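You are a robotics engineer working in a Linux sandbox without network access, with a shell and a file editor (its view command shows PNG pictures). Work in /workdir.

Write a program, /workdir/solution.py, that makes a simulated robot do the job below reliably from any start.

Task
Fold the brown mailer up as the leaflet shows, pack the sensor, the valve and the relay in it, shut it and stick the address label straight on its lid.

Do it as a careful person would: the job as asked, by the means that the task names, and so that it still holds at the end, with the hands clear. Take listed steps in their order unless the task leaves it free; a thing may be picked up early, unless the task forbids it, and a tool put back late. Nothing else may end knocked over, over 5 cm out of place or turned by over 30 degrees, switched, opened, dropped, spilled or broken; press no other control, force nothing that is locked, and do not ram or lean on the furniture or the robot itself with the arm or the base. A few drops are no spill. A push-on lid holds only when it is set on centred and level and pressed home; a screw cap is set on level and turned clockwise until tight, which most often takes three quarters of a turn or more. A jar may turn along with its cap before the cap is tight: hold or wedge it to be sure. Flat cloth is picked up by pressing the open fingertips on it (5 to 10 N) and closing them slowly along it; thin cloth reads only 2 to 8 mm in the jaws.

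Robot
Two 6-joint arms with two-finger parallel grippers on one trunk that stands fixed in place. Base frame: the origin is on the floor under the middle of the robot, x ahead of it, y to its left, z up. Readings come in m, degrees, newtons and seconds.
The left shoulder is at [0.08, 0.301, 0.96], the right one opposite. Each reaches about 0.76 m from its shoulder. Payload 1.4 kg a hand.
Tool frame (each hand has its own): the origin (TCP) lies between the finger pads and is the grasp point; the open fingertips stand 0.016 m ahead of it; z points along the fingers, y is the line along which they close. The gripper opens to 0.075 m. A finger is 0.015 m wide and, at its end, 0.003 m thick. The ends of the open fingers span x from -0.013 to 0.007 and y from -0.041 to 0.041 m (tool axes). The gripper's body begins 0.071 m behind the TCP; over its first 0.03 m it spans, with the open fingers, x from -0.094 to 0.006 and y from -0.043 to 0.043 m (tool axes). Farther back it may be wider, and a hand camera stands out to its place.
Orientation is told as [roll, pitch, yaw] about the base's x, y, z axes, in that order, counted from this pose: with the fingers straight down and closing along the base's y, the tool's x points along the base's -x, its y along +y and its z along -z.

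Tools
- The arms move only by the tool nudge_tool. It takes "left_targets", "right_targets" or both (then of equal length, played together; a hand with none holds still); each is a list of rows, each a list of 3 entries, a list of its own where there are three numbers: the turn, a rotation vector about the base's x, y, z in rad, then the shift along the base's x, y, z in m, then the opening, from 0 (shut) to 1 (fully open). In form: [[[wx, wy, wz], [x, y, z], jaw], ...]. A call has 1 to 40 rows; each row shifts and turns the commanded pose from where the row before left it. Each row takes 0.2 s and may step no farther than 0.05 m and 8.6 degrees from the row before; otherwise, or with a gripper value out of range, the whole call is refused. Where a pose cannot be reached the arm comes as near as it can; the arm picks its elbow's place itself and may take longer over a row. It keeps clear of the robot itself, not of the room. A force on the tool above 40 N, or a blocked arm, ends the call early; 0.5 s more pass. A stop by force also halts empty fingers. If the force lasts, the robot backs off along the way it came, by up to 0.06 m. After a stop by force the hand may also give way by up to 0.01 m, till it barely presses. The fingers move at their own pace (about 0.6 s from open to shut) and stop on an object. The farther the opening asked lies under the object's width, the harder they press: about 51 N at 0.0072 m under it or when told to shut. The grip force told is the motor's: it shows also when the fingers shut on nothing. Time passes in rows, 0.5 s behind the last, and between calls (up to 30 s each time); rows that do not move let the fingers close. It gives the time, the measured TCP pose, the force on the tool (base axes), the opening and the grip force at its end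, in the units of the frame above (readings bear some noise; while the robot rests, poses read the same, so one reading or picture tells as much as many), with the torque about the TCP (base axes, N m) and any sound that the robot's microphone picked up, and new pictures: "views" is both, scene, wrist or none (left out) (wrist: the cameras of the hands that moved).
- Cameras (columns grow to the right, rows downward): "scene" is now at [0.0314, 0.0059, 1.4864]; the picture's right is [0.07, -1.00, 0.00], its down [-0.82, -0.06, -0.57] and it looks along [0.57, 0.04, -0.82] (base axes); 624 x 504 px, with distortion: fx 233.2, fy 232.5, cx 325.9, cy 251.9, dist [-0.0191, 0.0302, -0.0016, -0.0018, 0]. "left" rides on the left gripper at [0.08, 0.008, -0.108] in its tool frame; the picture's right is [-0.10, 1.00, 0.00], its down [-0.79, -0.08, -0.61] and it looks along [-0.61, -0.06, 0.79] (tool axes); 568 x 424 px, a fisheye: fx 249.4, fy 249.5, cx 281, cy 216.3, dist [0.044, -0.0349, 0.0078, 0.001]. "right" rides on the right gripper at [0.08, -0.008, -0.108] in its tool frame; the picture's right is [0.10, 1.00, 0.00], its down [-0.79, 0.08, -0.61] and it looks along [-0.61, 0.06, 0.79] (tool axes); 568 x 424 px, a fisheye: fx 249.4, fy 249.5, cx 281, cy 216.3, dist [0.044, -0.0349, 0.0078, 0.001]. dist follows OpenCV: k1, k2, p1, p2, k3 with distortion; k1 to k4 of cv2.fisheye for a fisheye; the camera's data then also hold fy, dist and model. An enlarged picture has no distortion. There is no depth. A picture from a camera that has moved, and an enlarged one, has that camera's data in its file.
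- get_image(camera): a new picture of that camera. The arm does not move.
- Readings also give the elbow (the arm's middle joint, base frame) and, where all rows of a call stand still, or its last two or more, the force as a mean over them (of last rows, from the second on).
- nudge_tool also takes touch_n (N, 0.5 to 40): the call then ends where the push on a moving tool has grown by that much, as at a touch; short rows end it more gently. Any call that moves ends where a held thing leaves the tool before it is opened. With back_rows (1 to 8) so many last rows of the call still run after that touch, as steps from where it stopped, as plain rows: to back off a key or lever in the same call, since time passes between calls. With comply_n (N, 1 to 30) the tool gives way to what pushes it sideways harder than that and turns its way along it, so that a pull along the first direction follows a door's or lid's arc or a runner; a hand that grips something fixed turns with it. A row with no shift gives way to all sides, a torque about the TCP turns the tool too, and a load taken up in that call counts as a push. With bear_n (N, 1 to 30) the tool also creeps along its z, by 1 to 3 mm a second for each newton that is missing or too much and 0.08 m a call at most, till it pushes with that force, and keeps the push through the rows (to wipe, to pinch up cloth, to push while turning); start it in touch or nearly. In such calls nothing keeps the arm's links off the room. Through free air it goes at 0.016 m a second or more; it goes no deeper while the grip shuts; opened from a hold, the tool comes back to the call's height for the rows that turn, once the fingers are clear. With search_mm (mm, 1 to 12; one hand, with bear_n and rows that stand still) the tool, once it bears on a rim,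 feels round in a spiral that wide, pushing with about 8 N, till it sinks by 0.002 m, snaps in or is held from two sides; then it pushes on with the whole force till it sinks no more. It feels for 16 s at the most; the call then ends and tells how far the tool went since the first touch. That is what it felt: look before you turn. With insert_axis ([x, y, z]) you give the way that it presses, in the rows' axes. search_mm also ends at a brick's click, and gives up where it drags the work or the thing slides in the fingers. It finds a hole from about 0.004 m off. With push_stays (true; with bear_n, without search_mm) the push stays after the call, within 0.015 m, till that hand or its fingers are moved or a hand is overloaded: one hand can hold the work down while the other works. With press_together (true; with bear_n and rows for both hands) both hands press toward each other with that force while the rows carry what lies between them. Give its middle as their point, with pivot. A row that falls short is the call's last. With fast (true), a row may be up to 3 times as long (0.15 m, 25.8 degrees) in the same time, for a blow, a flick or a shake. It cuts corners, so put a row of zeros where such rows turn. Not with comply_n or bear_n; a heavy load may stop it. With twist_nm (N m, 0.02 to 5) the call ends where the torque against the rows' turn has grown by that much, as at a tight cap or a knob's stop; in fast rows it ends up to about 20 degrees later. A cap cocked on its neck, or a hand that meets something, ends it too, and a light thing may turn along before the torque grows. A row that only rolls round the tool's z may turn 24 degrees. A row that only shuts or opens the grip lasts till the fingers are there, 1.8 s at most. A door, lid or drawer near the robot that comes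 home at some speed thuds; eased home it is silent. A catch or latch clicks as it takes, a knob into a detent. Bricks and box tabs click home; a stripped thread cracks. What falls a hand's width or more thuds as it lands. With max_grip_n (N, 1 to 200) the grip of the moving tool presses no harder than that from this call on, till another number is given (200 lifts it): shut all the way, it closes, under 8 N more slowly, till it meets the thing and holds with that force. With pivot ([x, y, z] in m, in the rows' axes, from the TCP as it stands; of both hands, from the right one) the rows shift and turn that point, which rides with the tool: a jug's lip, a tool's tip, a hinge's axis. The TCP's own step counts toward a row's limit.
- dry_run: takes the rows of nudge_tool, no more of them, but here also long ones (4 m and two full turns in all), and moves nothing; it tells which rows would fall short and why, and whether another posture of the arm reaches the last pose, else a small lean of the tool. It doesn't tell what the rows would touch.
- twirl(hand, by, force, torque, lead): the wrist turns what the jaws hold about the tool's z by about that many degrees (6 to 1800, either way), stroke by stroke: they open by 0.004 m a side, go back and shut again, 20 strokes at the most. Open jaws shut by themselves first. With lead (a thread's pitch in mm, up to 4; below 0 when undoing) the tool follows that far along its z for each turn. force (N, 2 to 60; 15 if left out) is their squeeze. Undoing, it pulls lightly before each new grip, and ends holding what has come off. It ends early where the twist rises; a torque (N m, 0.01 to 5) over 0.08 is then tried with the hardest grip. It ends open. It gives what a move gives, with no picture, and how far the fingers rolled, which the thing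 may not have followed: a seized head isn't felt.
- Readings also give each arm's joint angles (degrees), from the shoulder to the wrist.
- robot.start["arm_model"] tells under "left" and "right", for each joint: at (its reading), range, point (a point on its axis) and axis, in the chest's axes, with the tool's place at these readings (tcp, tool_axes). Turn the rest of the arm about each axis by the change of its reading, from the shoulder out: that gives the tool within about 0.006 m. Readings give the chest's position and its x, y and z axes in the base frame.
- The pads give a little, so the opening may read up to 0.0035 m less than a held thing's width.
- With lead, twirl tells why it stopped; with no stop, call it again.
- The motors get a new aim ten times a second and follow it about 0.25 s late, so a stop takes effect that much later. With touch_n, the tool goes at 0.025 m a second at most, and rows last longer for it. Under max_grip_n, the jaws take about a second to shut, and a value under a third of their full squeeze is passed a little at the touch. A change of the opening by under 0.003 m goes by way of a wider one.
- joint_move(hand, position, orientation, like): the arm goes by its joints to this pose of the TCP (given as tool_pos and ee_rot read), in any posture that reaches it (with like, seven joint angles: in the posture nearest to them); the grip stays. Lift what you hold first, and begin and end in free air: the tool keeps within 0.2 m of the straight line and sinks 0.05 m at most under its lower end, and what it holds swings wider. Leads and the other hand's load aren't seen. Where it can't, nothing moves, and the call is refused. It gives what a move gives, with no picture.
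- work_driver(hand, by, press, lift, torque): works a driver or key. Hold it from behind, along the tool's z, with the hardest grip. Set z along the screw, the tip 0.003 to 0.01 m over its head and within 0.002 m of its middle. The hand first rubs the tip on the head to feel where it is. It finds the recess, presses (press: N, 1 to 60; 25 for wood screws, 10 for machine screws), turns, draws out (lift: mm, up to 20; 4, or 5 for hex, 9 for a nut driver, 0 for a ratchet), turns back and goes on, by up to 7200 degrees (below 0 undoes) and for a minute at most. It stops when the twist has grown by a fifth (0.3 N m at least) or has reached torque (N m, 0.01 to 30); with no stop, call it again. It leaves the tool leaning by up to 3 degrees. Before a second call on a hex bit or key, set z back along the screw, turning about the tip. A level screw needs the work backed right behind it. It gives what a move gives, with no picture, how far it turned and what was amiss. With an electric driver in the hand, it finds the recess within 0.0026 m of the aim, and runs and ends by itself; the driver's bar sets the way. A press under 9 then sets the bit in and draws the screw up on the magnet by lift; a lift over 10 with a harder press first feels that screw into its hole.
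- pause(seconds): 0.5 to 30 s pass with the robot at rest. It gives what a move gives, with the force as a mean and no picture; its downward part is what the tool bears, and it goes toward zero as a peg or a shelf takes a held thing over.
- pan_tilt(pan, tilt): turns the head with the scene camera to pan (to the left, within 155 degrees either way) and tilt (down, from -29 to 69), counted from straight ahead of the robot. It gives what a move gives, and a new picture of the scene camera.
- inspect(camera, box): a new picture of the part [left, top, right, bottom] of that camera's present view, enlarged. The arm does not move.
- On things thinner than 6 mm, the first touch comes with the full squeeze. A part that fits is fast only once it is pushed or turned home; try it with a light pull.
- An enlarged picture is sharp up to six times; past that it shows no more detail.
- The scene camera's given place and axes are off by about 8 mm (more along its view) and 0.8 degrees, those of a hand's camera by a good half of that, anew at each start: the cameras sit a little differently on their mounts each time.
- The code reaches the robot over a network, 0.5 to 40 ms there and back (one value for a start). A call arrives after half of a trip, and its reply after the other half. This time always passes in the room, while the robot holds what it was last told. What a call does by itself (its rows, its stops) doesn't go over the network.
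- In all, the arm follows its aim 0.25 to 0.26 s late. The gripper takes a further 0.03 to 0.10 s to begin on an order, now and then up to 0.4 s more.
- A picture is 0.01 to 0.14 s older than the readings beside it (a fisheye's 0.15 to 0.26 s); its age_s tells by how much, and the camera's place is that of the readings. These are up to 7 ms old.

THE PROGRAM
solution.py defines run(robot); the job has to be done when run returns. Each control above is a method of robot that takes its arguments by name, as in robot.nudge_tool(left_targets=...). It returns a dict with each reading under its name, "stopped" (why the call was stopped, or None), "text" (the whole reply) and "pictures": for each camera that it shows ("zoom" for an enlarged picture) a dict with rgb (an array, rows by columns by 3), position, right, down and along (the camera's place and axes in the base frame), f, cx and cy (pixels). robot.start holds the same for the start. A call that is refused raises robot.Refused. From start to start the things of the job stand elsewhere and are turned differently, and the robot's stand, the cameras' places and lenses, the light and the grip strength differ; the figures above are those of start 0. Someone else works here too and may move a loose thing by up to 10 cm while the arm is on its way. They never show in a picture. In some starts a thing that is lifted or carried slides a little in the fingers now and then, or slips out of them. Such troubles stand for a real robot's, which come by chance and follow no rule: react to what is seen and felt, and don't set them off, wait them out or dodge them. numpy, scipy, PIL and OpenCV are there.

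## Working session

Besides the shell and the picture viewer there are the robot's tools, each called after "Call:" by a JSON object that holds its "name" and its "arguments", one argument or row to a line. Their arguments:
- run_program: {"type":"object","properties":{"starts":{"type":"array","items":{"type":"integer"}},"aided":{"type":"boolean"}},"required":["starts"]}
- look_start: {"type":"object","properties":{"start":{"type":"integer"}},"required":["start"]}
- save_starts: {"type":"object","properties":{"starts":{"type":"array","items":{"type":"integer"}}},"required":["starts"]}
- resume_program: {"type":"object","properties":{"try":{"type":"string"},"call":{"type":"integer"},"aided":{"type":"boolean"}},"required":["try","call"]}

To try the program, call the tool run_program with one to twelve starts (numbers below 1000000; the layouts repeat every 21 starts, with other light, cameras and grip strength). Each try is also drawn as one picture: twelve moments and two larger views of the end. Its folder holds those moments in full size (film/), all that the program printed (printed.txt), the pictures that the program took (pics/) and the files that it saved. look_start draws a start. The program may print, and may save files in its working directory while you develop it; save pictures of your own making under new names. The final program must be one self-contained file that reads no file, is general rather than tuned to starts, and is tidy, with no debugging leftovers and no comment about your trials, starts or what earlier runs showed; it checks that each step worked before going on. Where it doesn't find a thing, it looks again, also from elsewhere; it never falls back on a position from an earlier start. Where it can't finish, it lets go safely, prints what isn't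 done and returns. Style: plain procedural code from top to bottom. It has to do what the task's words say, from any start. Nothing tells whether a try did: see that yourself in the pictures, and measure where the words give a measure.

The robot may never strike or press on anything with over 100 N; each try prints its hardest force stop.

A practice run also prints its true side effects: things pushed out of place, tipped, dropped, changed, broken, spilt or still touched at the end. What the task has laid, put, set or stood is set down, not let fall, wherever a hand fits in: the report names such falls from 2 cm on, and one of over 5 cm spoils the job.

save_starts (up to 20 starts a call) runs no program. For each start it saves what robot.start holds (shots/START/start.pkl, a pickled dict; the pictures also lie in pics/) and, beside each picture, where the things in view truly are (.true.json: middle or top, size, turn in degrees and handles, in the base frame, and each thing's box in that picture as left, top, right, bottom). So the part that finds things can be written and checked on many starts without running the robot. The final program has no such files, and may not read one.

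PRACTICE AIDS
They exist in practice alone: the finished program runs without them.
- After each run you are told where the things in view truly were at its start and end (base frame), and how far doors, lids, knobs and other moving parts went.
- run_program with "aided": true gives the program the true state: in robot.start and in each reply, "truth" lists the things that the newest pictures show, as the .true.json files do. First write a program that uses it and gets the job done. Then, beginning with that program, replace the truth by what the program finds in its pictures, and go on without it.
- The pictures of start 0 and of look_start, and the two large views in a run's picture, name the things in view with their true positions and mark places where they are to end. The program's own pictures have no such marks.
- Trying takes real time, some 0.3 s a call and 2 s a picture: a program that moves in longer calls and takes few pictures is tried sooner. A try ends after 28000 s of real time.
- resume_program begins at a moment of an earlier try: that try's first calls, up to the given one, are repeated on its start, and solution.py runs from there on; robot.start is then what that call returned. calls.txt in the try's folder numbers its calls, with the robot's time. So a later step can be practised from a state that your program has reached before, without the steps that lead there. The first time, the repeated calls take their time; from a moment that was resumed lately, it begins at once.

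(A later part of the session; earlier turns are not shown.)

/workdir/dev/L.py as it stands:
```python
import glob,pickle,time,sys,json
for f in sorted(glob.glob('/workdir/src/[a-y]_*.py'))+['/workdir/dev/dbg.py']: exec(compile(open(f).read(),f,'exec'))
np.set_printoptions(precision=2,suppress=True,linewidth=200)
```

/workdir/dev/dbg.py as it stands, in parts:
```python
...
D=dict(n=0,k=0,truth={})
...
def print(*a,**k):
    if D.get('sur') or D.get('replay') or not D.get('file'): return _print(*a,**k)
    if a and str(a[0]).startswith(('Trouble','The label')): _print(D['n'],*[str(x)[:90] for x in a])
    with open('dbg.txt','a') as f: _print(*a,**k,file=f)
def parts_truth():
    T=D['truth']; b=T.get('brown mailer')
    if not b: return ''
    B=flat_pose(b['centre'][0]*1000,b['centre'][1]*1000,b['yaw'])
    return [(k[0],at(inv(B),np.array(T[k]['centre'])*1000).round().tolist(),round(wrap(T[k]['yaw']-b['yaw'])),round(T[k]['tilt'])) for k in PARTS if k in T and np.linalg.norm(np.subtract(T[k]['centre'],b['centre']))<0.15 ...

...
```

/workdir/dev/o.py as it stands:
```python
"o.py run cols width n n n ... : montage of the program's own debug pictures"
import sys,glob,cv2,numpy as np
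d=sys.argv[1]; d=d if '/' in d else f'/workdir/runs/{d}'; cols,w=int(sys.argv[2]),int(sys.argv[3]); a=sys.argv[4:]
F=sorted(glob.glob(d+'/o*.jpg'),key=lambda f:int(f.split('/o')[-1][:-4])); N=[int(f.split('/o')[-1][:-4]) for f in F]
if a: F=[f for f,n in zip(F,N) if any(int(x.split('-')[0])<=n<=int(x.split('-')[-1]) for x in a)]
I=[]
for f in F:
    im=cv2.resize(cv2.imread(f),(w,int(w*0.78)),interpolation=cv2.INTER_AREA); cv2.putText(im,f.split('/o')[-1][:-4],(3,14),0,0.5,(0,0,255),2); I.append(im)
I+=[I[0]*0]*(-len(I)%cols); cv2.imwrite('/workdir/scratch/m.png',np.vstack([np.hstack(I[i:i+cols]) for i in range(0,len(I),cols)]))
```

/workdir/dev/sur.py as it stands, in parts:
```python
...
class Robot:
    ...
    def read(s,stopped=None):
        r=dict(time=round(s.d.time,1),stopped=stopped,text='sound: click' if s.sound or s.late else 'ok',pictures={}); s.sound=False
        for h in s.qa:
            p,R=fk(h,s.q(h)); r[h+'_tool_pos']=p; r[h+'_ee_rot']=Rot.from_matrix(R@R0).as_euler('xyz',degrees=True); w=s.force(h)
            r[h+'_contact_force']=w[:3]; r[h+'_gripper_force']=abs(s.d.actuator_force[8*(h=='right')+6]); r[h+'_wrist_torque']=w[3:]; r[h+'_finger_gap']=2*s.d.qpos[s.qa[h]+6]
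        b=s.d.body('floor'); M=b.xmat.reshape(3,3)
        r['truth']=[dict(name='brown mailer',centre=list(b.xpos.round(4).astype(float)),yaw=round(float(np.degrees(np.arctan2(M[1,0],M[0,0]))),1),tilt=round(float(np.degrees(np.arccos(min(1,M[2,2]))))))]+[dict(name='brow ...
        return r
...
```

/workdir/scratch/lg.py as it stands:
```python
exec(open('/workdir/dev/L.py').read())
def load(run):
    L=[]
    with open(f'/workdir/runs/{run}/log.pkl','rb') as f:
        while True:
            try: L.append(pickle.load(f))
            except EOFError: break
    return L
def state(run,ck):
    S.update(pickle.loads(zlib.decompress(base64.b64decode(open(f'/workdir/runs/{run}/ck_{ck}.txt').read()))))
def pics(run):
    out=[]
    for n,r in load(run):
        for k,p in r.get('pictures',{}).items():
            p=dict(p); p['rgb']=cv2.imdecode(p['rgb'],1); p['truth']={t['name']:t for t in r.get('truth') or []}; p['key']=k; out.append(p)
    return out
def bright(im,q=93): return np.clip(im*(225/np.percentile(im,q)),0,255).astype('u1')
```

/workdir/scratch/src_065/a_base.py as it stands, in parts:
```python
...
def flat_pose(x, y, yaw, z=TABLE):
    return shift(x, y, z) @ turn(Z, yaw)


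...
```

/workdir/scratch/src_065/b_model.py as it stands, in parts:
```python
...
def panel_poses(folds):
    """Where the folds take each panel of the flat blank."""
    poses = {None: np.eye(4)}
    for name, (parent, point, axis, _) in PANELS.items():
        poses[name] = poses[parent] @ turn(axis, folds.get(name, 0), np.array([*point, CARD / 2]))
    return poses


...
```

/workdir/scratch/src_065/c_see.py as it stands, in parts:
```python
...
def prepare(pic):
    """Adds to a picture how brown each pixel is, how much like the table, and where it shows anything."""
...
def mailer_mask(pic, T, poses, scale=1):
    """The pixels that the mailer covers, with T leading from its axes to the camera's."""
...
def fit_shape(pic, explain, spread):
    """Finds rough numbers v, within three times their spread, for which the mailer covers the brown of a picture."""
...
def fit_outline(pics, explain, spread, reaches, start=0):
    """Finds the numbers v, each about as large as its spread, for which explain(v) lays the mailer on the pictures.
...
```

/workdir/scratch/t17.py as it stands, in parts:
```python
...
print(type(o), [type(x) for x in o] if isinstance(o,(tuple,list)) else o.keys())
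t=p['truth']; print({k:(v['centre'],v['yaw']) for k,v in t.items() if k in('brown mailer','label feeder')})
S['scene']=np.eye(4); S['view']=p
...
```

```bash
cd /workdir; for f in runs/06[2-5]_start*/dbg.txt; do echo -n "${f:5:11} "; grep 'catch' $f | sed -E 's/ +/ /g; s/.*catch (.).* (\[.*\]) \|/\1\2/; s/box.*//; s/front=[0-9]+//; s/.frontear=[-0-9]+//g; s/Lbackear=(89|9.)//' | tr '\n' ';'; echo; done | cut -c1-200; sed -n 60,190p src/c_see.py
```

```text
062_start0/ T[-0.8 -0.9 -4. ] Lbackear=36 ;F[-62.9 2.9 12.7] Lbackear=74 ;F[-62.3 3.4 13.4] Lbackear=74 ;F[-62.5 2.5 12.2] Lbackear=74 ;F[-62.4 2.7 12.6] Lbackear=74 ; catch_edge(ear, hold, 45, 7); Fi
062_start1/ T[ -5.1 0.3 -10.4] Lbackear=28 ;T[-4.3 1.7 2.7] Rbackear=46  ;
062_start10 T[-4.1 -1.6 -9.5] Lbackear=29 ;T[ 1.9 -0.8 -6.7] Rbackear=31  ;
062_start11 T[-3.8 -1.2 -9.6] Lbackear=30 ;T[ 5.2 -2.8 -12.3] Rbackear=25  ;
062_start12 T[-3.1 -1.3 -7.8] Lbackear=32 ;T[ 3.6 1.4 -8.4] Rbackear=31  ;
062_start2/ T[-0.3 0.7 -2.4] Lbackear=39 ;T[ 4.6 -3.2 -13.5] Rbackear=24  ;
062_start3/ T[ -5.4 -2.3 -11. ] Lbackear=28 ;T[ 4.9 -0.4 -11.2] Rbackear=28  ;
062_start4/ T[-3.1 -1.1 -6.4] Lbackear=35 ;T[ 5.4 -2.1 -13.1] Rbackear=24  ;
062_start5/ T[ -4.2 -0.2 -10.9] Lbackear=28 ;T[ 3.1 0.5 -8.7] Rbackear=30  lid=2 ;
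062_start6/ T[ -4.7 -2.8 -11.7] Lbackear=26 ;
062_start7/ T[ 0.2 1.1 -2.2] Lbackear=40 ;T[ 2.6 -3. -8.4] Rbackear=31  lid=3 ;
062_start9/ T[-2.2 -3.2 -6.8] Lbackear=33 ;T[-3.7 4.4 1.9] Rbackear=44   ;
064_start0/ T[-1.3 -2.3 -4.3] Lbackear=36 ;T[ 5.5 -2.2 -12.9] Rbackear=26  ;
064_start10 T[-3.8 -1.9 -8.7] Lbackear=30 ;T[ 1.2 -1.6 -5.6] Rbackear=33  ;
064_start12 T[-3.3 0.9 -7.7] Lbackear=33 ;T[ 5. 0.6 -11. ] Rbackear=28  ;
064_start13 T[-2.2 -0.9 -5.2] Lbackear=35 ;T[ 5.1 2.3 -14.6] Rbackear=24  ;
064_start14 T[-2.9 0.5 -8. ] Lbackear=31 ;T[ 4.5 -1.3 -9.5] Rbackear=30  ;
064_start15 T[ -6.2 -2.3 -11.8] Lbackear=25 ;T[-3.4 1.3 0.8] Rbackear=42   ;
064_start2/ T[-0.7 0.7 -2.4] Lbackear=38 ;T[ 4.6 -4. -13.3] Rbackear=24  ;
064_start3/ T[ -5.7 -1.5 -11.5] Lbackear=27 ;T[ 4.5 0.5 -12.8] Rbackear=26  ;
064_start4/ T[-3. -1.2 -5.2] Lbackear=36 ;T[ 6.6 1.8 -16. ] Rbackear=20  ;
064_start5/ T[ -4.5 1.1 -10. ] Lbackear=29 ;T[ 1.2 0.8 -4.5] Rbackear=35   ;
064_start6/ 
064_start7/ T[ 1. -0.2 -0.9] Lbackear=41 ;T[ 2.7 -1.2 -8.4] Rbackear=31  lid=2 ;
065_start10 T[-3.9 -1.1 -8.8] Lbackear=30 ;T[ 2.7 -2. -9.4] Rbackear=28  ;
065_start13 T[-3.9 -1.1 -8.3] Lbackear=32 ;T[ 5.8 -0.3 -13.4] Rbackear=25  ;
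065_start15 T[ -5.1 -1.9 -11.4] Lbackear=26 ;T[ 0.3 0.7 -2.3] Rbackear=39  ;
065_start16 T[-1.1 1.5 -3.3] Lbackear=37 ;T[ 3.4 0.4 -9.9] Rbackear=30  lid=2 ;
065_start17 
065_start18 T[-2.7 -0.4 -6.4] Lbackear=34 ;T[ 3.6 -3. -9.4] Rbackear=30  ;
065_start19 
065_start2/ T[2.7 1.9 1.3] Lbackear=43 ;T[ 6. -2.5 -16.4] Rbackear=21  ;
065_start3/ T[-2.8 1.2 -8. ] Lbackear=32 ;T[ 0.6 0.1 -6.1] Rbackear=34  ;
065_start4/ T[-1.7 -1.4 -4.2] Lbackear=38 ;T[ 6.7 -1.5 -17.3] Rbackear=19  ;
065_start6/ T[-4.2 0.9 -9.8] Lbackear=30 ;T[-5.3 -1.4 -2.8] Rbackear=47   ;
065_start8/ T[-1.3 0.1 -7.3] Lbackear=34 ;T[ 1.1 0.5 -4.9] Rbackear=36  ;


def match_outline(pic, T, folds, reach):
    """Pairs points of the mailer's outline with the nearest border between card and background in the picture."""
    poses = panel_poses(folds)
    mask = mailer_mask(pic, T, poses, 2).astype(np.float32)
    names, points, px, normal = [], [], [], []
    for name, (rim, way) in RIMS.items():
        p = project(pic, at(T @ poses[name], rim))
        n = unit(project(pic, at(T @ poses[name], rim + way)) - p)[..., ::-1] * [1, -1]
        plus, minus = (sample(mask, (p + k * n) * 2 + 0.5) for k in (2.5, -2.5))
        n = n * np.sign(minus - plus)[..., None]
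        outer = (np.sum((p - p[::-1]) * n, -1) > 0) & (abs(minus - plus) > 0.9)
        outer &= sample(mask, (p + 7 * n) * 2 + 0.5) < 0.1
        names += [name] * outer.sum()
        points.append(rim[outer]), px.append(p[outer]), normal.append(n[outer])
    names, points, px, normal = np.array(names), np.vstack(points), np.vstack(px), np.vstack(normal)
    if len(px) == 0:
        return names, points, px, normal, 0
    steps = np.arange(-reach - 6, reach + 6.1, 0.5)
    line = px[:, None] + steps[:, None] * normal[:, None]
    pale, brown, valid = (sample(pic[k].astype(np.float32), line) for k in ('pale', 'brown', 'valid'))
    i = np.arange(12, len(steps) - 12)
    rise = (pale[:, i + 2] - pale[:, i - 2]) / (pale[:, i + 5] + 10).clip(10)
    good = (brown[:, i - 12] > 0.5) & (brown[:, i + 7] < 0.5) & (brown[:, i + 12] < 0.5) & (valid[:, i + 5] * valid[:, i - 12] > 0.9)
    rise = np.where(good & (rise > 0.1), pale[:, i + 2] - pale[:, i - 2], 0)
    best = np.argmax(rise / (1 + (steps[i] / reach) ** 2), 1)
    rows = np.arange(len(px))
    found = (rise[rows, best] > 0) & (best > 0) & (best < len(i) - 1)
    near = i[best][:, None] + np.arange(-3, 4)
    slope = (pale[rows[:, None], near + 1] - pale[rows[:, None], near - 1]).clip(1e-3) ** 2
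    offset = (steps[near] * slope).sum(1) / slope.sum(1)
    seen = int(((valid[:, len(steps) // 2] > 0.9) & (brown[:, len(steps) // 2 - 12] > 0.5)).sum())
    return names[found], points[found], (px + offset[:, None] * normal)[found], normal[found], seen


def match_lines(pic, T, folds, reach):
    """Pairs points of the creases, cuts and slots in view with the nearest dark lines in the picture."""
    poses = panel_poses(folds)
    lines = [line for line in LINES if all(abs(folds.get(name, 0)) < 8 for name in line[1])]
    if not lines:
        return np.array([], str), np.zeros((0, 3)), np.zeros((0, 2)), np.zeros((0, 2)), 0
    names = np.array([panel for panel, _, p in lines for _ in p])
    points = np.vstack([p for _, _, p in lines])
    here, along, across = (np.vstack([at(poses[panel], p + unit(p[1] - p[0]) @ R) for panel, _, p in lines])
                           for R in (np.zeros((3, 3)), np.eye(3), turn(Z, 90)[:3, :3]))
    px, along, across = (project(pic, at(T, p)) for p in (here, along, across))
    along = unit(along - px)
    normal = along[:, ::-1] * [1, -1]
    scale = abs(np.sum((across - px) * normal, 1))
    steps = np.arange(-reach - 1, reach + 1.1, 0.5)
    line = px[:, None] + steps[:, None] * normal[:, None]
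    flank = (np.maximum(3, 5 * scale)[:, None] * normal)[:, None]
    middle, one, other = (sum(sample(pic['red'], line + k * flank + j * along[:, None]) for j in (-2, 0, 2)) for k in (0, 1, -1))
    clear = np.min([sample(pic['brown'] * pic['valid'], line + k * flank) for k in (1.3, -1.3)], 0) > 0.9
    depth = np.where(clear, 1 - middle / np.minimum(one, other).clip(10), 0)
    best = np.argmax(depth / (1 + (steps / reach) ** 2), 1)
    deepest = depth[np.arange(len(px)), best]
    weight = (depth - 0.5 * deepest[:, None]).clip(0) * (abs(steps - steps[best, None]) < 2 + 3 * scale[:, None])
    offset = weight @ steps / (weight.sum(1) + 1e-9)
    seen = clear[:, len(steps) // 2] & (scale > 0.5) & ~hidden(here, inv(T)[:3, 3], poses)
    found = seen & (deepest > 0.05) & (best > 0) & (best < len(steps) - 1)
    return names[found], points[found], (px + offset[:, None] * normal)[found], normal[found], int(seen.sum())


def match(pic, T, folds, reach):
    edges, lines = match_outline(pic, T, folds, reach), match_lines(pic, T, folds, min(reach, 10))
    if reach > 12:
        return edges
    return (*[np.concatenate(pair) for pair in zip(edges[:4], lines[:4])], edges[4] + lines[4])


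def outline_misses(pic, T, folds, pairs):
    names, points, px, normal, _ = pairs
    poses = panel_poses(folds)
    moved = np.empty_like(points)
    for name in set(names):
        moved[names == name] = at(poses[name], points[names == name])
    return np.sum((project(pic, at(T, moved)) - px) * normal, 1)


def fluting(pic, T, folds, name, edge):
    """How plainly a picture shows the card's flutes along the cut edge of a panel."""
    points = np.concatenate([np.linspace(a, b, int(2 * np.hypot(*np.subtract(a, b)))) for a, b in zip(edge, edge[1:])])
    points = np.stack([np.c_[points, np.full(len(points), z)] for z in np.arange(-1.5, 4.6, 0.5)])
    line = sample(np.log(pic['rgb'][..., 0].astype(np.float32) + 6), project(pic, at(T @ panel_poses(folds)[name], points)))
    return np.median(abs(cv2.GaussianBlur(line, (7, 1), 1) - cv2.GaussianBlur(line, (31, 1), 6)), 1).max()


def fit_shape(pic, explain, spread):
    """Finds rough numbers v, within three times their spread, for which the mailer covers the brown of a picture."""
    worth = pic['brown'] - 0.4

    def score(v):
        (T,), folds = explain(v)
        return (mailer_mask(pic, T, panel_poses(folds)) * worth).sum() - 30 * np.sum((v / spread) ** 2)

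    v = np.zeros(len(spread))
    for size in (1, 0.5, 0.25, 0.12):
        for step in size * np.diag(spread)[spread > 1.9]:
            v = max((v + k * step for k in (0, 1, -1, 2, -2)), key=score)
    return v


def fit_outline(pics, explain, spread, reaches, start=0):
    """Finds the numbers v, each about as large as its spread, for which explain(v) lays the mailer on the pictures.

    explain gives the mailer's pose in each camera, and its folds. Returned are v and the share of the
    outline in view that fits.
    """
    spread = np.asarray(spread, float)
    v = np.zeros(len(spread)) + start

    def misses(v):
        poses, folds = explain(v)
        return np.concatenate([outline_misses(p, T, folds, m) for p, T, m in zip(pics, poses, matches)])

    for reach in reaches:
        poses, folds = explain(v)
        matches = [match(p, T, folds, reach) for p, T in zip(pics, poses)]
        miss = misses(v)
        J = np.column_stack([(misses(v + 0.05 * e) - miss) / 0.05 for e in np.eye(len(v))])
        step = np.zeros(len(v))
        for width in reach * np.array([1, 0.6, 0.4, 0.3, 0.25, 0.25]):
            weight = 1 / (1 + ((miss + J @ step) / width) ** 2) ** 2 / (4 * width) ** 2
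            information = J.T @ (J * weight[:, None])
            step = -np.linalg.solve(information + np.diag(spread ** -2), J.T @ (weight * miss) + v / spread ** 2)
        v = v + step
    return v, (abs(misses(v)) < 1.3).sum() / max(sum(m[4] for m in matches), 100)
```

```bash
cd /workdir; cat > scratch/t.py <<'E'
exec(open('/workdir/scratch/lg.py').read())
pic,T,folds=pickle.load(open('runs/065_start2/o149.pkl','rb')); pic=prepare(pic); print(folds)
worth=pic['brown']-0.4
for a in range(0,121,10): print(a,round((mailer_mask(pic,T,panel_poses({**folds,'back_earR':a}))*worth).sum()),end='; ')
def explain(v): return [T@flat_pose(*v[:3],0)],{**folds,'back_earR':90+v[3]}
sp=np.array([8,8,3.2,35.])
v=fit_shape(pic,explain,sp); print(v)
for r in (12,7,4,3,3):
    v,s=fit_outline([pic],explain,sp,(r,),v); print(r,v,s)
cv2.imwrite('scratch/m.png',np.hstack([bright(pic['rgb']),np.dstack([pic['brown']*255]*3).astype('u1')])[...,::-1])
E
python3 scratch/t.py
```

```text
{'back_earL': np.float64(94.50113217684174), 'front': np.float64(86.38805705492967), 'front_earL': np.float64(-39.250202725903364), 'front_earR': np.float64(-40.545221856413626), 'back_earR': np.float64(91.05374862446772)}
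0 52439; 10 52451; 20 52323; 30 52138; 40 51948; 50 51760; 60 51567; 70 51387; 80 51196; 90 51074; 100 51074; 110 51072; 120 51067; [ -0.96   0.96   0.   -82.95]
12 [-0.04 -0.    0.01 -1.09] 0.9180576631259484
7 [ 0.02 -0.02 -0.   -0.93] 0.8755555555555555
4 [ 0.01 -0.01  0.   -0.13] 0.8757396449704142
3 [-0.   -0.    0.    0.97] 0.8826151560178306
3 [-0.    0.    0.    1.07] 0.8852459016393442
```

```bash
cd /workdir; for f in runs/06[2-5]_start*/dbg.txt; do echo -n "${f:5:11} "; grep -B1 '\] 178' $f | sed -E 's/ +/ /g; s/.*look left (\[.*\]) (\[.*\]) (0.[0-9]+).*box(.*)y.*/\2 \3 \4/; s/.* 178 (\[.*\]) \|.*(front=[0-9]+).*/\1 \2/' | tr '\n' ';'; echo; done | cut -c1-200; python3 dev/o.py 065_start4 2 620 121 131
```

```text
062_start0/ [ 0. 0. -0. 0. 0. -0.1] 0.29 [ 9. -0. 2.] ;[81] 178 [-7. -9.7 -0.9] | Lbackear=74 box[9. 3. 1.] y-1 t0;
062_start1/ [ 0.4 0.2 0.6 -0.5 -0.4 0.1] 0.94 [-3. -8. 2.] ;[-2. -6.2 13.6] front=156;
062_start10 [ 0.1 0.6 -1.1 -0. 0. 0.4] 0.87 [-1. 2. 2.] ;[ 8.6 -3. 21.1] front=150;
062_start11 [ 0.2 -0.1 -1.1 0.1 0.3 -0.1] 0.93 [0. 2. 2.] ;[-4.6 -8.4 13. ] front=155;
062_start12 [-0.1 1.1 -3.2 0.4 0.5 0.5] 0.87 [-0. -2. 2.] ;[ -2.8 -15.9 10.1] front=149;
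062_start2/ [ 0.3 -0. 2. -0.2 -0.7 0.3] 0.94 [-1. -5. 2.] ;[ 9.1 -0.1 14. ] front=162;
062_start3/ [ 0.2 0.3 -0.5 -0.1 -0.2 0.2] 0.92 [1. 1. 2.] ;[ -4.6 -11. 12.1] front=153;
062_start4/ [-0. 0. -0.1 0. 0. -0.2] 0.18 [ 2. -4. 2.] ;[ -2.5 -15.8 12.5] front=147;
062_start5/ [ 0.2 -0. -0.2 0.1 0.1 -0.1] 0.75 [ 1. -0. 1.] ;[-1.5 -8.9 14.3] front=155;
062_start6/ 
062_start7/ [ 0.5 -0.3 1.5 0.3 -0.2 0. ] 0.72 [-1. -4. 2.] ;[ 0.7 0.9 13.2] front=162;
062_start9/ [ 0.1 0.1 -1. 0. -0.1 -0.1] 0.93 [ -7. -10. 2.] ;[13. -3.8 21.2] front=150;
064_start0/ [-0. 7.4 -4.2 -0.1 1.1 0.2] 0.94 [ 9. -0. 2.] ;[-3.5 -5.3 3.5] front=162;
064_start10 [ 0.1 0.7 -1.1 -0. -0. 0.4] 0.85 [-0. 1. 2.] ;[ -3.6 -12.5 5.4] front=155;
064_start12 [-0. 0.9 -3.3 0.5 0.4 0.4] 0.81 [ 0. -2. 2.] ;[ -4. -14.7 3. ] front=154;
064_start13 [ 0.3 0.1 0.7 -0.2 0.1 0.1] 0.85 [ 1. -6. 2.] ;[-2.5 -3.7 7.1] front=162;
064_start14 [ 0.4 0.4 -1.9 0.3 0.2 0.1] 0.87 [-1. 2. 2.] ;[-2.3 -6. 3.8] front=162;
064_start15 [ 0.1 0.2 -0.6 -0. 0. 0. ] 0.85 [-0. 2. 2.] ;[-3. -8.4 4. ] front=162;
064_start2/ [ 0.2 -0.1 2.2 -0.1 -0.8 0.2] 0.94 [-2. -5. 2.] ;[ 6. -0.9 8.9] front=162;
064_start3/ [ 0.1 0.3 -0.5 -0.1 -0.2 0.2] 0.94 [1. 1. 2.] ;[ -7.4 -10.8 3.1] front=162;
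064_start4/ [ 0.2 8.7 -6. -0.4 0.7 0.1] 0.93 [ 1. -5. 2.] ;[ -7.3 -12.9 2. ] front=154;
064_start5/  ! 128 ['stops so far: 1, the hardest at 40 N'];[-4. -7.6 4.3] front=162;
064_start6/ 
064_start7/ [ 0.5 -0.3 0.7 0.3 -0.1 0.1] 0.74 [-1. -4. 1.] ;[ 5.2 -1.1 7.9] front=162;
065_start10 [ 0.1 0.7 -0.9 -0.1 -0. 0.4] 0.88 [-1. 2. 2.] ;[ -1.9 -10.6 6.6] front=155;
065_start13 [ 0.2 0.3 1.1 -0.4 -0.2 0.1] 0.84 [-2. -5. 2.] ;[-2.1 -3.5 5.9] front=162;
065_start15 [ 0.2 0.2 -0.2 -0.2 0. 0.1] 0.83 [0. 3. 2.] ;[-1.9 -5.6 5.5] front=161;
065_start16 [ 0.2 0.5 -1.3 0.4 0.1 0.3] 0.72 [ 4. -3. 1.] ;[-0.1 -2.2 7.1] front=162;
065_start17 
065_start18 [ 0.1 6.5 -3.7 -0.1 0.2 0.1] 0.92 [ 4. -1. 2.] ;[ -7. -13.4 -1. ] front=161;
065_start19 
065_start2/ [ 0.3 -0. 2.1 -0.1 -0.8 0.3] 0.93 [-2. -6. 2.] ;[-0.2 1.1 9.1] front=162;
065_start3/ [ 0.1 0.2 -0.3 -0.1 -0.2 0.2] 0.93 [1. 1. 2.] ;[-3.8 -6.1 5. ] front=162;
065_start4/ [-0.1 9.4 -6. -0.4 0.7 0.1] 0.92 [ 2. -5. 2.] ;[ -9.5 -16.4 1.4] front=148;
065_start6/ [ 0.5 0. 0.8 0.1 -0.3 0.2] 0.92 [-4. 4. 2.] ;[-4.3 -3.5 6.5] front=162;
065_start8/ [ 0.3 -0.2 1.3 0.3 -0.3 -0. ] 0.87 [-4. -1. 2.] ;[-0.4 -2.7 6.5] front=162;
```

View /workdir/scratch/m.png

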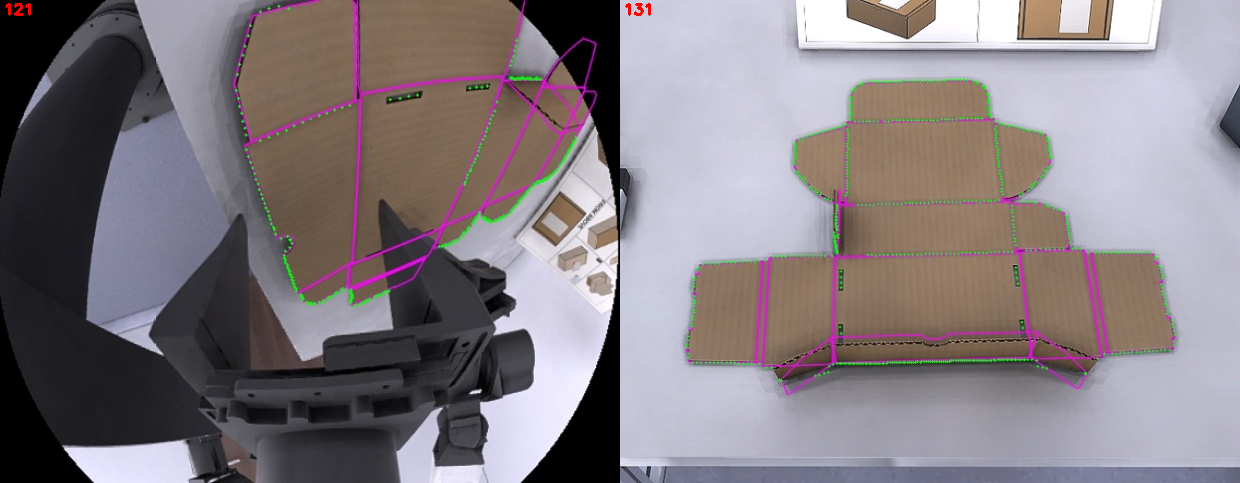

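```bash
cd /workdir; for k in 13 15 8 3 6 16; do echo == $k; sed -n '/done: the tuck flap/,/done: shutting/p' runs/065_start$k/dbg.txt | grep -v 'look\|CHECK\|done\|margin' | sed -E 's/[LR](front|back)ear=[0-9]+ //g; s/[LR](outer|walltop|inner|lidwing)=[0-9]+ //g; s/ +/ /g; s/steer//' | cut -c1-150; done; cat dev/lid.py
```

```text
== 13
[371]  [ -1.4 -9.3 -11.3] [0.8 4.4 1.2] | tuckflap=57 lid=38 front=90 box[-2. -6. 1.] y0 t0
[372]  [-1.8 -4.5 -5.2] [ 1.6 11.5 5.3] | tuckflap=66 lid=40 front=90 box[-2. -6. 1.] y0 t0
[373]  [-2.7 -5.1 -6.2] [ 2.7 14.8 7.4] | tuckflap=83 lid=45 front=90 box[-2. -6. 1.] y0 t0
[374]  [-3.3 -5.8 -6.6] [ 4.3 18.6 10.1] | tuckflap=97 lid=50 front=90 box[-2. -5. 1.] y0 t0
[375]  [ -3.3 -10.3 -12.4] [ 6.3 22.6 13.3] | tuckflap=108 lid=58 front=90 box[-2. -5. 1.] y0 t0
[376]  [ -2.7 0.3 -11.3] [ 6.3 22.6 13.3] | tuckflap=126 lid=57 front=90 box[-2. -5. 1.] y0 t0
[377] l at [ 22. -12.7 83. ] miss [-3. 9.1 -6.1] rot [-3.9 1.9 0.1] F [-1.3 -3.4 3.3] gap 40.9 grip 2
[378] swing | tuckflap=129 lid=70 front=90 box[-2. -5. 1.] y0 t0
[379] l at [ 23.3 -13. 78.1] miss [-1.7 -1.4 -5.9] rot [-0.5 0.7 0.2] F [-0.9 -1.9 3.3] gap 66.2 grip 0
[380] let go | tuckflap=90 lid=88 front=90 box[-2. -5. 1.] y0 t0
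[381] pressed l at [29.7 1.6 73. ] miss [ 4.7 15.3 4.5] rot [ 2.6 -1.4 0.3] F [ 0.2 -0.3 11.8] gap 66.2 grip 0
[382] pressed | lid=88 tuckflap=90 front=90 back=85 box[-2. -5. 1.] y0 t0
[386] lid 88.0 | lid=88 tuckflap=90 front=90 back=85 box[-2. -5. 1.] y0 t0
== 15
 ! 490 ['left hand out of reach, approached as far as the arm can: row 15 (row 15: joint 4 at its end (1 is at the shoulder); short by 0.016 m and 4.0
[495]  [ -1.9 -10.3 -4.2] [ 2. -4.7 5.7] | tuckflap=58 lid=34 front=91 box[-1. 3. 1.] y-1 t0
[496]  [-1.3 -5.3 -4.6] [3.1 1.4 8.2] | tuckflap=76 lid=36 front=91 box[-1. 3. 1.] y-1 t0
[497]  [-2.4 -5.1 -5.2] [ 3.9 4.9 10.4] | tuckflap=90 lid=41 front=91 box[-1. 3. 1.] y-1 t0
[498]  [-3.3 -5.1 -8.3] [ 5.3 8.4 12.9] | tuckflap=106 lid=46 front=91 box[-1. 3. 1.] y-1 t0
[499]  [-3.3 -4.8 -8.7] [ 7.3 12.7 16.3] | tuckflap=120 lid=52 front=91 box[-1. 3. 1.] y-1 t0
[500]  [-1.7 0.5 -6.8] [ 7.3 12.7 16.3] | tuckflap=124 lid=53 front=91 box[-1. 3. 1.] y-1 t0
[501] l at [ 22.8 -12.7 84.3] miss [-2.2 9.1 -4.8] rot [-3.5 1.9 -0.4] F [-1. -3. 3.9] gap 41.2 grip 2
[502] swing | tuckflap=127 lid=72 front=91 box[-1. 3. 1.] y-1 t0
[503] l at [ 22.7 -17.1 76.2] miss [-2.3 -5.4 -7.8] rot [-0.6 1.3 -0. ] F [-0.4 -2. 2.4] gap 66.1 grip 0
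[504] let go | tuckflap=90 lid=88 front=90 box[-0. 5. 1.] y-2 t0
[505] pressed l at [ 24. -20.8 62.1] miss [-1. -7. -6.3] rot [-1.8 0.8 -0.2] F [-1.9 -2.8 10.6] gap 65.9 grip 0
[506] pressed | front=90 tuckflap=83 lid=96 box[-0. 5. 1.] y-2 t0
[510] lid 88.0 | lid=96 back=86 tuckflap=83 front=90 box[-0. 5. 1.] y-2 t0
== 8
[380]  [ -3.3 -9.5 -10.7] [ 3.5 3.3 -0.2] | tuckflap=57 lid=38 front=90 box[-4. -1. 1.] y1 t0
[381]  [-3.7 -6.6 -9. ] [ 5.5 10.4 3.9] | tuckflap=72 lid=41 front=90 box[-4. -1. 1.] y1 t0
[382]  [ -4.5 -4.7 -10. ] [ 7.8 15.6 7.3] | tuckflap=91 lid=45 front=90 box[-4. -1. 1.] y1 t0
[383]  [ -5.4 -5.7 -13.1] [10.4 20.3 10.6] | tuckflap=106 lid=51 front=90 box[-4. -1. 1.] y1 t0
[384]  [ -3.8 -7.2 -14.9] [13.7 26.3 15.3] | tuckflap=116 lid=58 front=90 box[-4. 0. 1.] y1 t0
[385]  [-1.2 12.4 -6. ] [13.7 26.3 15.3] | tuckflap=132 lid=49 front=90 box[-4. 0. 1.] y1 t0
[386] l at [24.1 -6.3 84.3] miss [-0.9 15.6 -4.8] rot [-3.6 3.2 1.6] F [-4.2 -7.2 7.1] gap 41.6 grip 0
[387] swing | tuckflap=132 lid=70 front=90 back=84 box[-4. 1. 1.] y-0 t0
[388] l at [ 17.6 -17.7 67.7] miss [ -7.4 -6. -16.3] rot [-1.6 2.6 0.8] F [-0.4 -2.5 2.5] gap 66.4 grip 0
[389] let go | tuckflap=86 front=90 lid=94 box[-3. 4. 1.] y-2 t0
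[390] pressed l at [ 25.6 -13. 62.6] miss [ 0.6 0.8 -5.9] rot [-0.4 0.4 0.1] F [-0.1 -0.9 11.3] gap 65.9 grip 0
[391] pressed | tuckflap=84 front=90 lid=95 back=87 box[-3. 4. 1.] y-2 t0
[395] lid 88.0 | lid=94 tuckflap=85 front=90 back=87 box[-3. 4. 1.] y-2 t0
== 3
[415]  [-0. -8.9 -7.5] [2.8 3.1 4.5] | tuckflap=56 lid=37 front=91 box[0. 1. 1.] y0 t0
[416]  [-2.2 -6.2 -4.5] [2.8 9. 7.9] | tuckflap=65 lid=40 front=91 box[0. 1. 1.] y0 t0
[417]  [-3.5 -5.2 -6.5] [ 4.1 12.8 10.4] | tuckflap=83 lid=45 front=91 box[0. 1. 1.] y0 t0
[418]  [-4.2 -7.2 -9.1] [ 6.2 16.7 13.2] | tuckflap=96 lid=51 front=91 box[0. 1. 1.] y0 t0
[419]  [ -3.7 -8.3 -12.1] [ 8.7 22. 17.4] | tuckflap=109 lid=60 front=91 box[0. 1. 1.] y0 t0
[420]  [ -3.5 -4.7 -12.7] [ 8.7 22. 17.4] | tuckflap=114 lid=66 front=91 box[0. 1. 1.] y0 t0
[421] l at [ 21.6 -21.5 72.7] miss [ -3.4 0.4 -16.3] rot [-6.3 3.2 -0.1] F [-0.4 -3.6 3.2] gap 41.2 grip 3
[422] swing | tuckflap=112 lid=86 front=91 box[0. 2. 1.] y0 t0
[423] l at [ 18.5 -23.6 68.1] miss [ -6.5 -11.9 -15.9] rot [-2.8 2.4 0.6] F [-1.6 -2.6 3.6] gap 66.2 grip 0
[424] let go | tuckflap=81 front=84 lid=98 box[0. 0. 1.] y0 t0
[425] pressed l at [ 26.4 -17.5 63.9] miss [ 1.4 -3.8 -4.6] rot [-1.4 0.1 -0.1] F [-2.2 -1.3 12. ] gap 65.8 grip 0
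[426] pressed | tuckflap=81 front=84 lid=98 box[0. 0. 1.] y0 t0
[430] lid 91.0 | lid=98 tuckflap=81 front=84 back=84 box[0. 0. 1.] y0 t0
== 6
[418]  [-0.9 -9.6 -9.9] [0.9 0.2 1.5] | tuckflap=59 lid=38 front=90 box[-5. 5. 1.] y1 t0
[419]  [-1.1 -6.7 -5.6] [1.4 7.1 5.5] | tuckflap=70 lid=40 front=90 box[-5. 5. 1.] y1 t0
[420]  [-2.2 -5.6 -5. ] [ 2.1 11.5 8.3] | tuckflap=86 lid=44 front=90 box[-5. 5. 1.] y1 t0
[421]  [-3.2 -7. -8.2] [ 3.4 15.2 11. ] | tuckflap=101 lid=50 front=90 box[-5. 5. 1.] y1 t0
[422]  [ -3.3 -6.8 -10.1] [ 5.3 20.2 14.9] | tuckflap=109 lid=60 front=90 box[-5. 5. 1.] y1 t0
[423]  [-3.3 -1.5 -9.6] [ 5.3 20.2 14.9] | tuckflap=120 lid=60 front=90 box[-5. 5. 1.] y1 t0
[424] l at [ 21.1 -19.5 78.5] miss [ -3.9 2.4 -10.5] rot [-5.9 2. -0.4] F [-0.3 -2.8 3.5] gap 41.2 grip 2
[425] swing | tuckflap=120 lid=80 front=90 box[-5. 5. 1.] y1 t0
[426] l at [ 21.3 -20.8 70.7] miss [ -3.7 -9.1 -13.3] rot [-2.2 1.5 0.4] F [-0.3 -1.8 3. ] gap 65.7 grip 0
[427] let go | tuckflap=84 front=88 lid=95 box[-5. 5. 1.] y1 t0
[428] pressed l at [ 26.4 -18.6 63.1] miss [ 1.4 -4.9 -5.4] rot [-1.6 -0. -0.2] F [-2.4 -3.6 11.7] gap 65.3 grip 0
[429] pressed | tuckflap=81 front=88 lid=98 box[-5. 5. 1.] y1 t0
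[433] lid 88.0 | lid=98 tuckflap=81 front=88 back=84 box[-5. 5. 1.] y1 t0
== 16
[365]  [-2.4 -7.1 -4. ] [ 2.7 1.2 -1.4] | tuckflap=54 lid=35 front=91 box[ 4. -2. 1.] y-0 t0
[366]  [-2.9 -8.3 -6.7] [4.2 5.5 1. ] | tuckflap=64 lid=42 front=91 box[ 4. -2. 1.] y-0 t0
[367]  [-3.2 -5.5 -6.4] [ 5.9 10.8 4.4] | tuckflap=81 lid=46 front=91 box[ 4. -2. 1.] y-0 t0
[368]  [-4.3 -7.2 -9.3] [ 7.9 14.8 7.3] | tuckflap=95 lid=52 front=91 box[ 4. -2. 1.] y-0 t0
[369]  [ -3.9 -8. -11.5] [10.4 20.2 11.5] | tuckflap=110 lid=59 front=91 box[ 4. -2. 1.] y-0 t0
[370]  [ -3.9 -4.4 -13.1] [10.4 20.2 11.5] | tuckflap=113 lid=68 front=91 box[ 4. -2. 1.] y-0 t0
[371] l at [ 21. -21. 72.] miss [ -4. 0.9 -17.1] rot [-6.4 3.6 0.3] F [-1. -3.4 3.1] gap 41.6 grip 2
[372] swing | tuckflap=111 lid=88 front=91 box[ 4. -2. 1.] y-0 t0
[373] l at [ 19.3 -21.8 68.3] miss [ -5.7 -10.1 -15.7] rot [-2.1 2.2 0.3] F [-0.6 -2.8 2.7] gap 66.0 grip 0
[374] let go | tuckflap=81 front=84 lid=98 box[ 2. -5. 1.] y1 t0
[375] pressed l at [ 27.3 -16.2 65.4] miss [ 2.3 -2.5 -3. ] rot [-0.8 -0.1 -0.5] F [ 0.5 -2. 11.9] gap 66.0 grip 0
[376] pressed | tuckflap=81 front=84 lid=98 box[ 2. -5. 1.] y1 t0
[380] lid 88.0 | lid=98 tuckflap=81 front=84 back=84 box[ 2. -5. 1.] y1 t0
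exec(open('/workdir/scratch/lg.py').read())
import re
for d in sorted(glob.glob('runs/0[6-9][0-9]_*')):
    if len(sys.argv)>1 and not any(d[5:].startswith(a) for a in sys.argv[1:]): continue
    try: t=open(d+'/dbg.txt').read()
    except: continue
    if 'pressed l at' not in t and 'swing' not in t: continue
    mt=0; out=[]; w={}
    for l in t.split('\n'):
        v={k:int(x) for k,x in re.findall(r'(\w+)=(-?\d+)',l)}
        mt=max(mt,v.get('tuckflap',0))
        if 'lid' not in v or v['lid']<40:
            for k in ('Llidwing','Rlidwing'):
                if k in v: w[k]=v[k]
        if re.match(r'\[\d+\] (pressed \||lid )',l): out.append('%s lid%s back%s tuck%s(max %d) front%s'%(l.split()[1][0],v.get('lid'),v.get('back'),v.get('tuckflap'),mt,v.get('front')))
    print(d[5:],list(w.values()),' ; '.join(out[:5]))
```

```bash
cd /workdir; grep -h 'packed' runs/065_start13/dbg.txt | cut -c1-260; python3 dev/o.py 065_start13 3 420 368-389; python3 - <<'E'
exec(open('/workdir/scratch/lg.py').read())
L=load('065_start13')
for k,(n,r) in enumerate(L):
    if 330<k<392 and r.get('truth'):
        D['truth']={t['name'].replace('brown mailer ',''):t for t in r['truth']}
        p=parts_truth()
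        if p: print(k+1,p)
E
```

```text
[262] packed valve True (array([-51.4,   1.2]), -90) [('v', [-52.0, -1.0, 12.0], -92, 0)] | Rwalltop=89 Rfrontear=90 Router=90 Rinner=90 Rbackear=90 Lwalltop=88 Lfrontear=90 box[-1. -5.  1.] y0 t0
[284] packed relay True (array([53.9,  6.7]), 87) [('v', [-52.0, -1.0, 12.0], -92, 0), ('r', [54.0, 8.0, 13.0], 89, 0)] | Rwalltop=89 Rfrontear=90 Router=90 Rinner=90 Rbackear=90 Lwalltop=88 Lfrontear=90 box[-1. -5.  1.] y0 t0
[306] packed sensor True (array([3. , 3.3]), -90) [('v', [-52.0, -1.0, 12.0], -92, 0), ('r', [54.0, 8.0, 13.0], 89, 0), ('s', [3.0, 8.0, 11.0], 90, 0)] | Rwalltop=89 Rfrontear=90 Router=90 Rinner=90 Rbackear=90 Lwalltop=88 Lfrontear=90 box[-1. -5.  1.] y0 t0
   done: placing the packed box
332 [('v', [-51.0, -13.0, 12.0], -90, 0), ('r', [57.0, -1.0, 13.0], 92, 0), ('s', [3.0, -2.0, 11.0], 91, 0)]
333 [('v', [-51.0, -13.0, 12.0], -90, 0), ('r', [57.0, -1.0, 14.0], 92, 0), ('s', [3.0, -2.0, 12.0], 91, 0)]
334 [('v', [-51.0, -13.0, 12.0], -90, 0), ('r', [57.0, -1.0, 14.0], 92, 0), ('s', [3.0, -2.0, 12.0], 91, 0)]
335 [('v', [-51.0, -13.0, 12.0], -90, 0), ('r', [57.0, -1.0, 14.0], 92, 0), ('s', [3.0, -2.0, 12.0], 91, 0)]
336 [('v', [-51.0, -13.0, 12.0], -90, 0), ('r', [57.0, -1.0, 13.0], 92, 0), ('s', [3.0, -2.0, 11.0], 91, 0)]
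337 [('v', [-51.0, -13.0, 12.0], -90, 0), ('r', [57.0, -1.0, 13.0], 92, 0), ('s', [3.0, -2.0, 11.0], 91, 0)]
338 [('v', [-51.0, -13.0, 12.0], -90, 0), ('r', [57.0, -1.0, 13.0], 92, 0), ('s', [3.0, -2.0, 11.0], 91, 0)]
339 [('v', [-51.0, -13.0, 12.0], -90, 0), ('r', [57.0, -1.0, 13.0], 92, 0), ('s', [3.0, -2.0, 11.0], 91, 0)]
340 [('v', [-51.0, -13.0, 12.0], -90, 0), ('r', [57.0, -1.0, 13.0], 92, 0), ('s', [3.0, -2.0, 11.0], 91, 0)]
341 [('v', [-51.0, -13.0, 12.0], -90, 0), ('r', [57.0, -1.0, 13.0], 92, 0), ('s', [3.0, -2.0, 11.0], 91, 0)]
342 [('v', [-51.0, -13.0, 12.0], -90, 0), ('r', [57.0, -1.0, 13.0], 92, 0), ('s', [3.0, -2.0, 11.0], 91, 0)]
343 [('v', [-51.0, -13.0, 12.0], -90, 0), ('r', [57.0, -1.0, 13.0], 92, 0), ('s', [3.0, -2.0, 11.0], 91, 0)]
344 [('v', [-51.0, -13.0, 12.0], -90, 0), ('r', [57.0, -1.0, 13.0], 92, 0), ('s', [3.0, -2.0, 11.0], 91, 0)]
345 [('v', [-51.0, -13.0, 12.0], -90, 0), ('r', [57.0, -1.0, 13.0], 92, 0), ('s', [3.0, -2.0, 11.0], 91, 0)]
346 [('v', [-51.0, -13.0, 12.0], -90, 0), ('r', [57.0, -1.0, 13.0], 92, 0), ('s', [3.0, -2.0, 11.0], 91, 0)]
347 [('v', [-51.0, -13.0, 12.0], -90, 0), ('r', [57.0, -1.0, 13.0], 92, 0), ('s', [3.0, -2.0, 11.0], 91, 0)]
348 [('v', [-51.0, -13.0, 12.0], -90, 0), ('r', [57.0, -1.0, 13.0], 92, 0), ('s', [3.0, -2.0, 11.0], 91, 0)]
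349 [('v', [-51.0, -13.0, 12.0], -90, 0), ('r', [57.0, -1.0, 13.0], 92, 0), ('s', [3.0, -2.0, 11.0], 91, 0)]
350 [('v', [-51.0, -13.0, 12.0], -90, 0), ('r', [57.0, -1.0, 13.0], 92, 0), ('s', [3.0, -2.0, 11.0], 91, 0)]
351 [('v', [-51.0, -13.0, 12.0], -90, 0), ('r', [57.0, -1.0, 13.0], 92, 0), ('s', [3.0, -2.0, 11.0], 91, 0)]
352 [('v', [-51.0, -13.0, 12.0], -91, 0), ('r', [57.0, -1.0, 13.0], 92, 0), ('s', [3.0, -2.0, 11.0], 91, 0)]
353 [('v', [-51.0, -13.0, 12.0], -91, 0), ('r', [57.0, -1.0, 13.0], 92, 0), ('s', [3.0, -2.0, 11.0], 91, 0)]
354 [('v', [-51.0, -13.0, 12.0], -91, 0), ('r', [57.0, -1.0, 13.0], 92, 0), ('s', [3.0, -2.0, 11.0], 91, 0)]
355 [('v', [-50.0, -12.0, 12.0], -91, 0), ('r', [58.0, -1.0, 13.0], 92, 0), ('s', [4.0, -2.0, 11.0], 91, 0)]
356 [('v', [-50.0, -12.0, 12.0], -91, 0), ('r', [58.0, -1.0, 13.0], 92, 0), ('s', [4.0, -2.0, 11.0], 91, 0)]
357 [('v', [-50.0, -12.0, 12.0], -91, 0), ('r', [58.0, -1.0, 13.0], 92, 0), ('s', [4.0, -2.0, 11.0], 91, 0)]
358 [('v', [-51.0, -12.0, 12.0], -90, 0), ('r', [57.0, -1.0, 13.0], 92, 0), ('s', [4.0, -1.0, 11.0], 91, 0)]
359 [('v', [-51.0, -12.0, 12.0], -90, 0), ('r', [57.0, -1.0, 13.0], 92, 0), ('s', [4.0, -1.0, 11.0], 91, 0)]
360 [('v', [-51.0, -12.0, 12.0], -90, 0), ('r', [57.0, -1.0, 13.0], 92, 0), ('s', [4.0, -1.0, 11.0], 91, 0)]
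361 [('v', [-51.0, -13.0, 12.0], -90, 0), ('r', [57.0, -1.0, 13.0], 92, 0), ('s', [3.0, -2.0, 11.0], 91, 0)]
362 [('v', [-51.0, -13.0, 12.0], -90, 0), ('r', [57.0, -1.0, 13.0], 92, 0), ('s', [3.0, -2.0, 11.0], 91, 0)]
363 [('v', [-51.0, -13.0, 12.0], -90, 0), ('r', [57.0, -1.0, 13.0], 92, 0), ('s', [3.0, -2.0, 11.0], 91, 0)]
364 [('v', [-51.0, -13.0, 12.0], -90, 0), ('r', [57.0, -1.0, 13.0], 92, 0), ('s', [3.0, -2.0, 11.0], 91, 0)]
365 [('v', [-51.0, -13.0, 12.0], -90, 0), ('r', [57.0, -1.0, 13.0], 92, 0), ('s', [3.0, -2.0, 11.0], 91, 0)]
366 [('v', [-51.0, -13.0, 12.0], -90, 0), ('r', [57.0, -1.0, 13.0], 92, 0), ('s', [3.0, -2.0, 11.0], 91, 0)]
367 [('v', [-51.0, -13.0, 12.0], -90, 0), ('r', [57.0, -1.0, 13.0], 92, 0), ('s', [3.0, -2.0, 11.0], 91, 0)]
368 [('v', [-51.0, -13.0, 12.0], -90, 0), ('r', [57.0, -1.0, 13.0], 92, 0), ('s', [3.0, -2.0, 11.0], 91, 0)]
369 [('v', [-51.0, -13.0, 12.0], -90, 0), ('r', [57.0, -1.0, 13.0], 92, 0), ('s', [3.0, -2.0, 11.0], 91, 0)]
370 [('v', [-51.0, -13.0, 12.0], -90, 0), ('r', [57.0, -1.0, 13.0], 92, 0), ('s', [3.0, -2.0, 11.0], 91, 0)]
371 [('v', [-51.0, -13.0, 12.0], -90, 0), ('r', [57.0, -1.0, 13.0], 92, 0), ('s', [3.0, -2.0, 11.0], 91, 0)]
372 [('v', [-51.0, -13.0, 12.0], -90, 0), ('r', [57.0, -1.0, 13.0], 92, 0), ('s', [3.0, -2.0, 11.0], 91, 0)]
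373 [('v', [-51.0, -13.0, 12.0], -90, 0), ('r', [57.0, -1.0, 13.0], 92, 0), ('s', [3.0, -2.0, 11.0], 91, 0)]
374 [('v', [-51.0, -14.0, 12.0], -90, 0), ('r', [57.0, -2.0, 13.0], 92, 0), ('s', [3.0, -3.0, 11.0], 91, 0)]
375 [('v', [-51.0, -14.0, 12.0], -90, 0), ('r', [57.0, -2.0, 13.0], 92, 0), ('s', [3.0, -3.0, 11.0], 91, 0)]
376 [('v', [-51.0, -14.0, 12.0], -90, 0), ('r', [57.0, -2.0, 13.0], 92, 0), ('s', [3.0, -3.0, 11.0], 91, 0)]
377 [('v', [-51.0, -14.0, 12.0], -90, 0), ('r', [57.0, -2.0, 13.0], 92, 0), ('s', [3.0, -3.0, 11.0], 91, 0)]
378 [('v', [-51.0, -14.0, 12.0], -90, 0), ('r', [57.0, -2.0, 13.0], 92, 0), ('s', [3.0, -3.0, 11.0], 91, 0)]
379 [('v', [-51.0, -14.0, 12.0], -90, 0), ('r', [56.0, -2.0, 13.0], 92, 0), ('s', [3.0, -3.0, 11.0], 91, 0)]
380 [('v', [-51.0, -14.0, 12.0], -90, 0), ('r', [56.0, -2.0, 13.0], 92, 0), ('s', [3.0, -3.0, 11.0], 91, 0)]
381 [('v', [-51.0, -14.0, 12.0], -90, 0), ('r', [56.0, -2.0, 13.0], 92, 0), ('s', [3.0, -3.0, 11.0], 91, 0)]
382 [('v', [-51.0, -14.0, 12.0], -90, 0), ('r', [56.0, -2.0, 13.0], 92, 0), ('s', [3.0, -3.0, 11.0], 91, 0)]
383 [('v', [-51.0, -14.0, 12.0], -90, 0), ('r', [56.0, -2.0, 13.0], 92, 0), ('s', [3.0, -3.0, 11.0], 91, 0)]
384 [('v', [-51.0, -14.0, 12.0], -90, 0), ('r', [56.0, -2.0, 13.0], 92, 0), ('s', [3.0, -3.0, 11.0], 91, 0)]
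385 [('v', [-51.0, -14.0, 12.0], -90, 0), ('r', [56.0, -2.0, 13.0], 92, 0), ('s', [3.0, -3.0, 11.0], 91, 0)]
386 [('v', [-51.0, -14.0, 12.0], -90, 0), ('r', [56.0, -2.0, 13.0], 92, 0), ('s', [3.0, -3.0, 11.0], 91, 0)]
387 [('v', [-51.0, -14.0, 12.0], -90, 0), ('r', [56.0, -2.0, 13.0], 92, 0), ('s', [3.0, -3.0, 11.0], 91, 0)]
388 [('v', [-51.0, -14.0, 12.0], -90, 0), ('r', [56.0, -2.0, 13.0], 92, 0), ('s', [3.0, -3.0, 11.0], 91, 0)]
389 [('v', [-51.0, -14.0, 12.0], -90, 0), ('r', [56.0, -2.0, 13.0], 92, 0), ('s', [3.0, -3.0, 11.0], 91, 0)]
390 [('v', [-51.0, -14.0, 12.0], -90, 0), ('r', [56.0, -2.0, 13.0], 92, 0), ('s', [3.0, -3.0, 11.0], 91, 0)]
391 [('v', [-51.0, -14.0, 12.0], -90, 0), ('r', [56.0, -2.0, 13.0], 92, 0), ('s', [3.0, -3.0, 11.0], 91, 0)]
```

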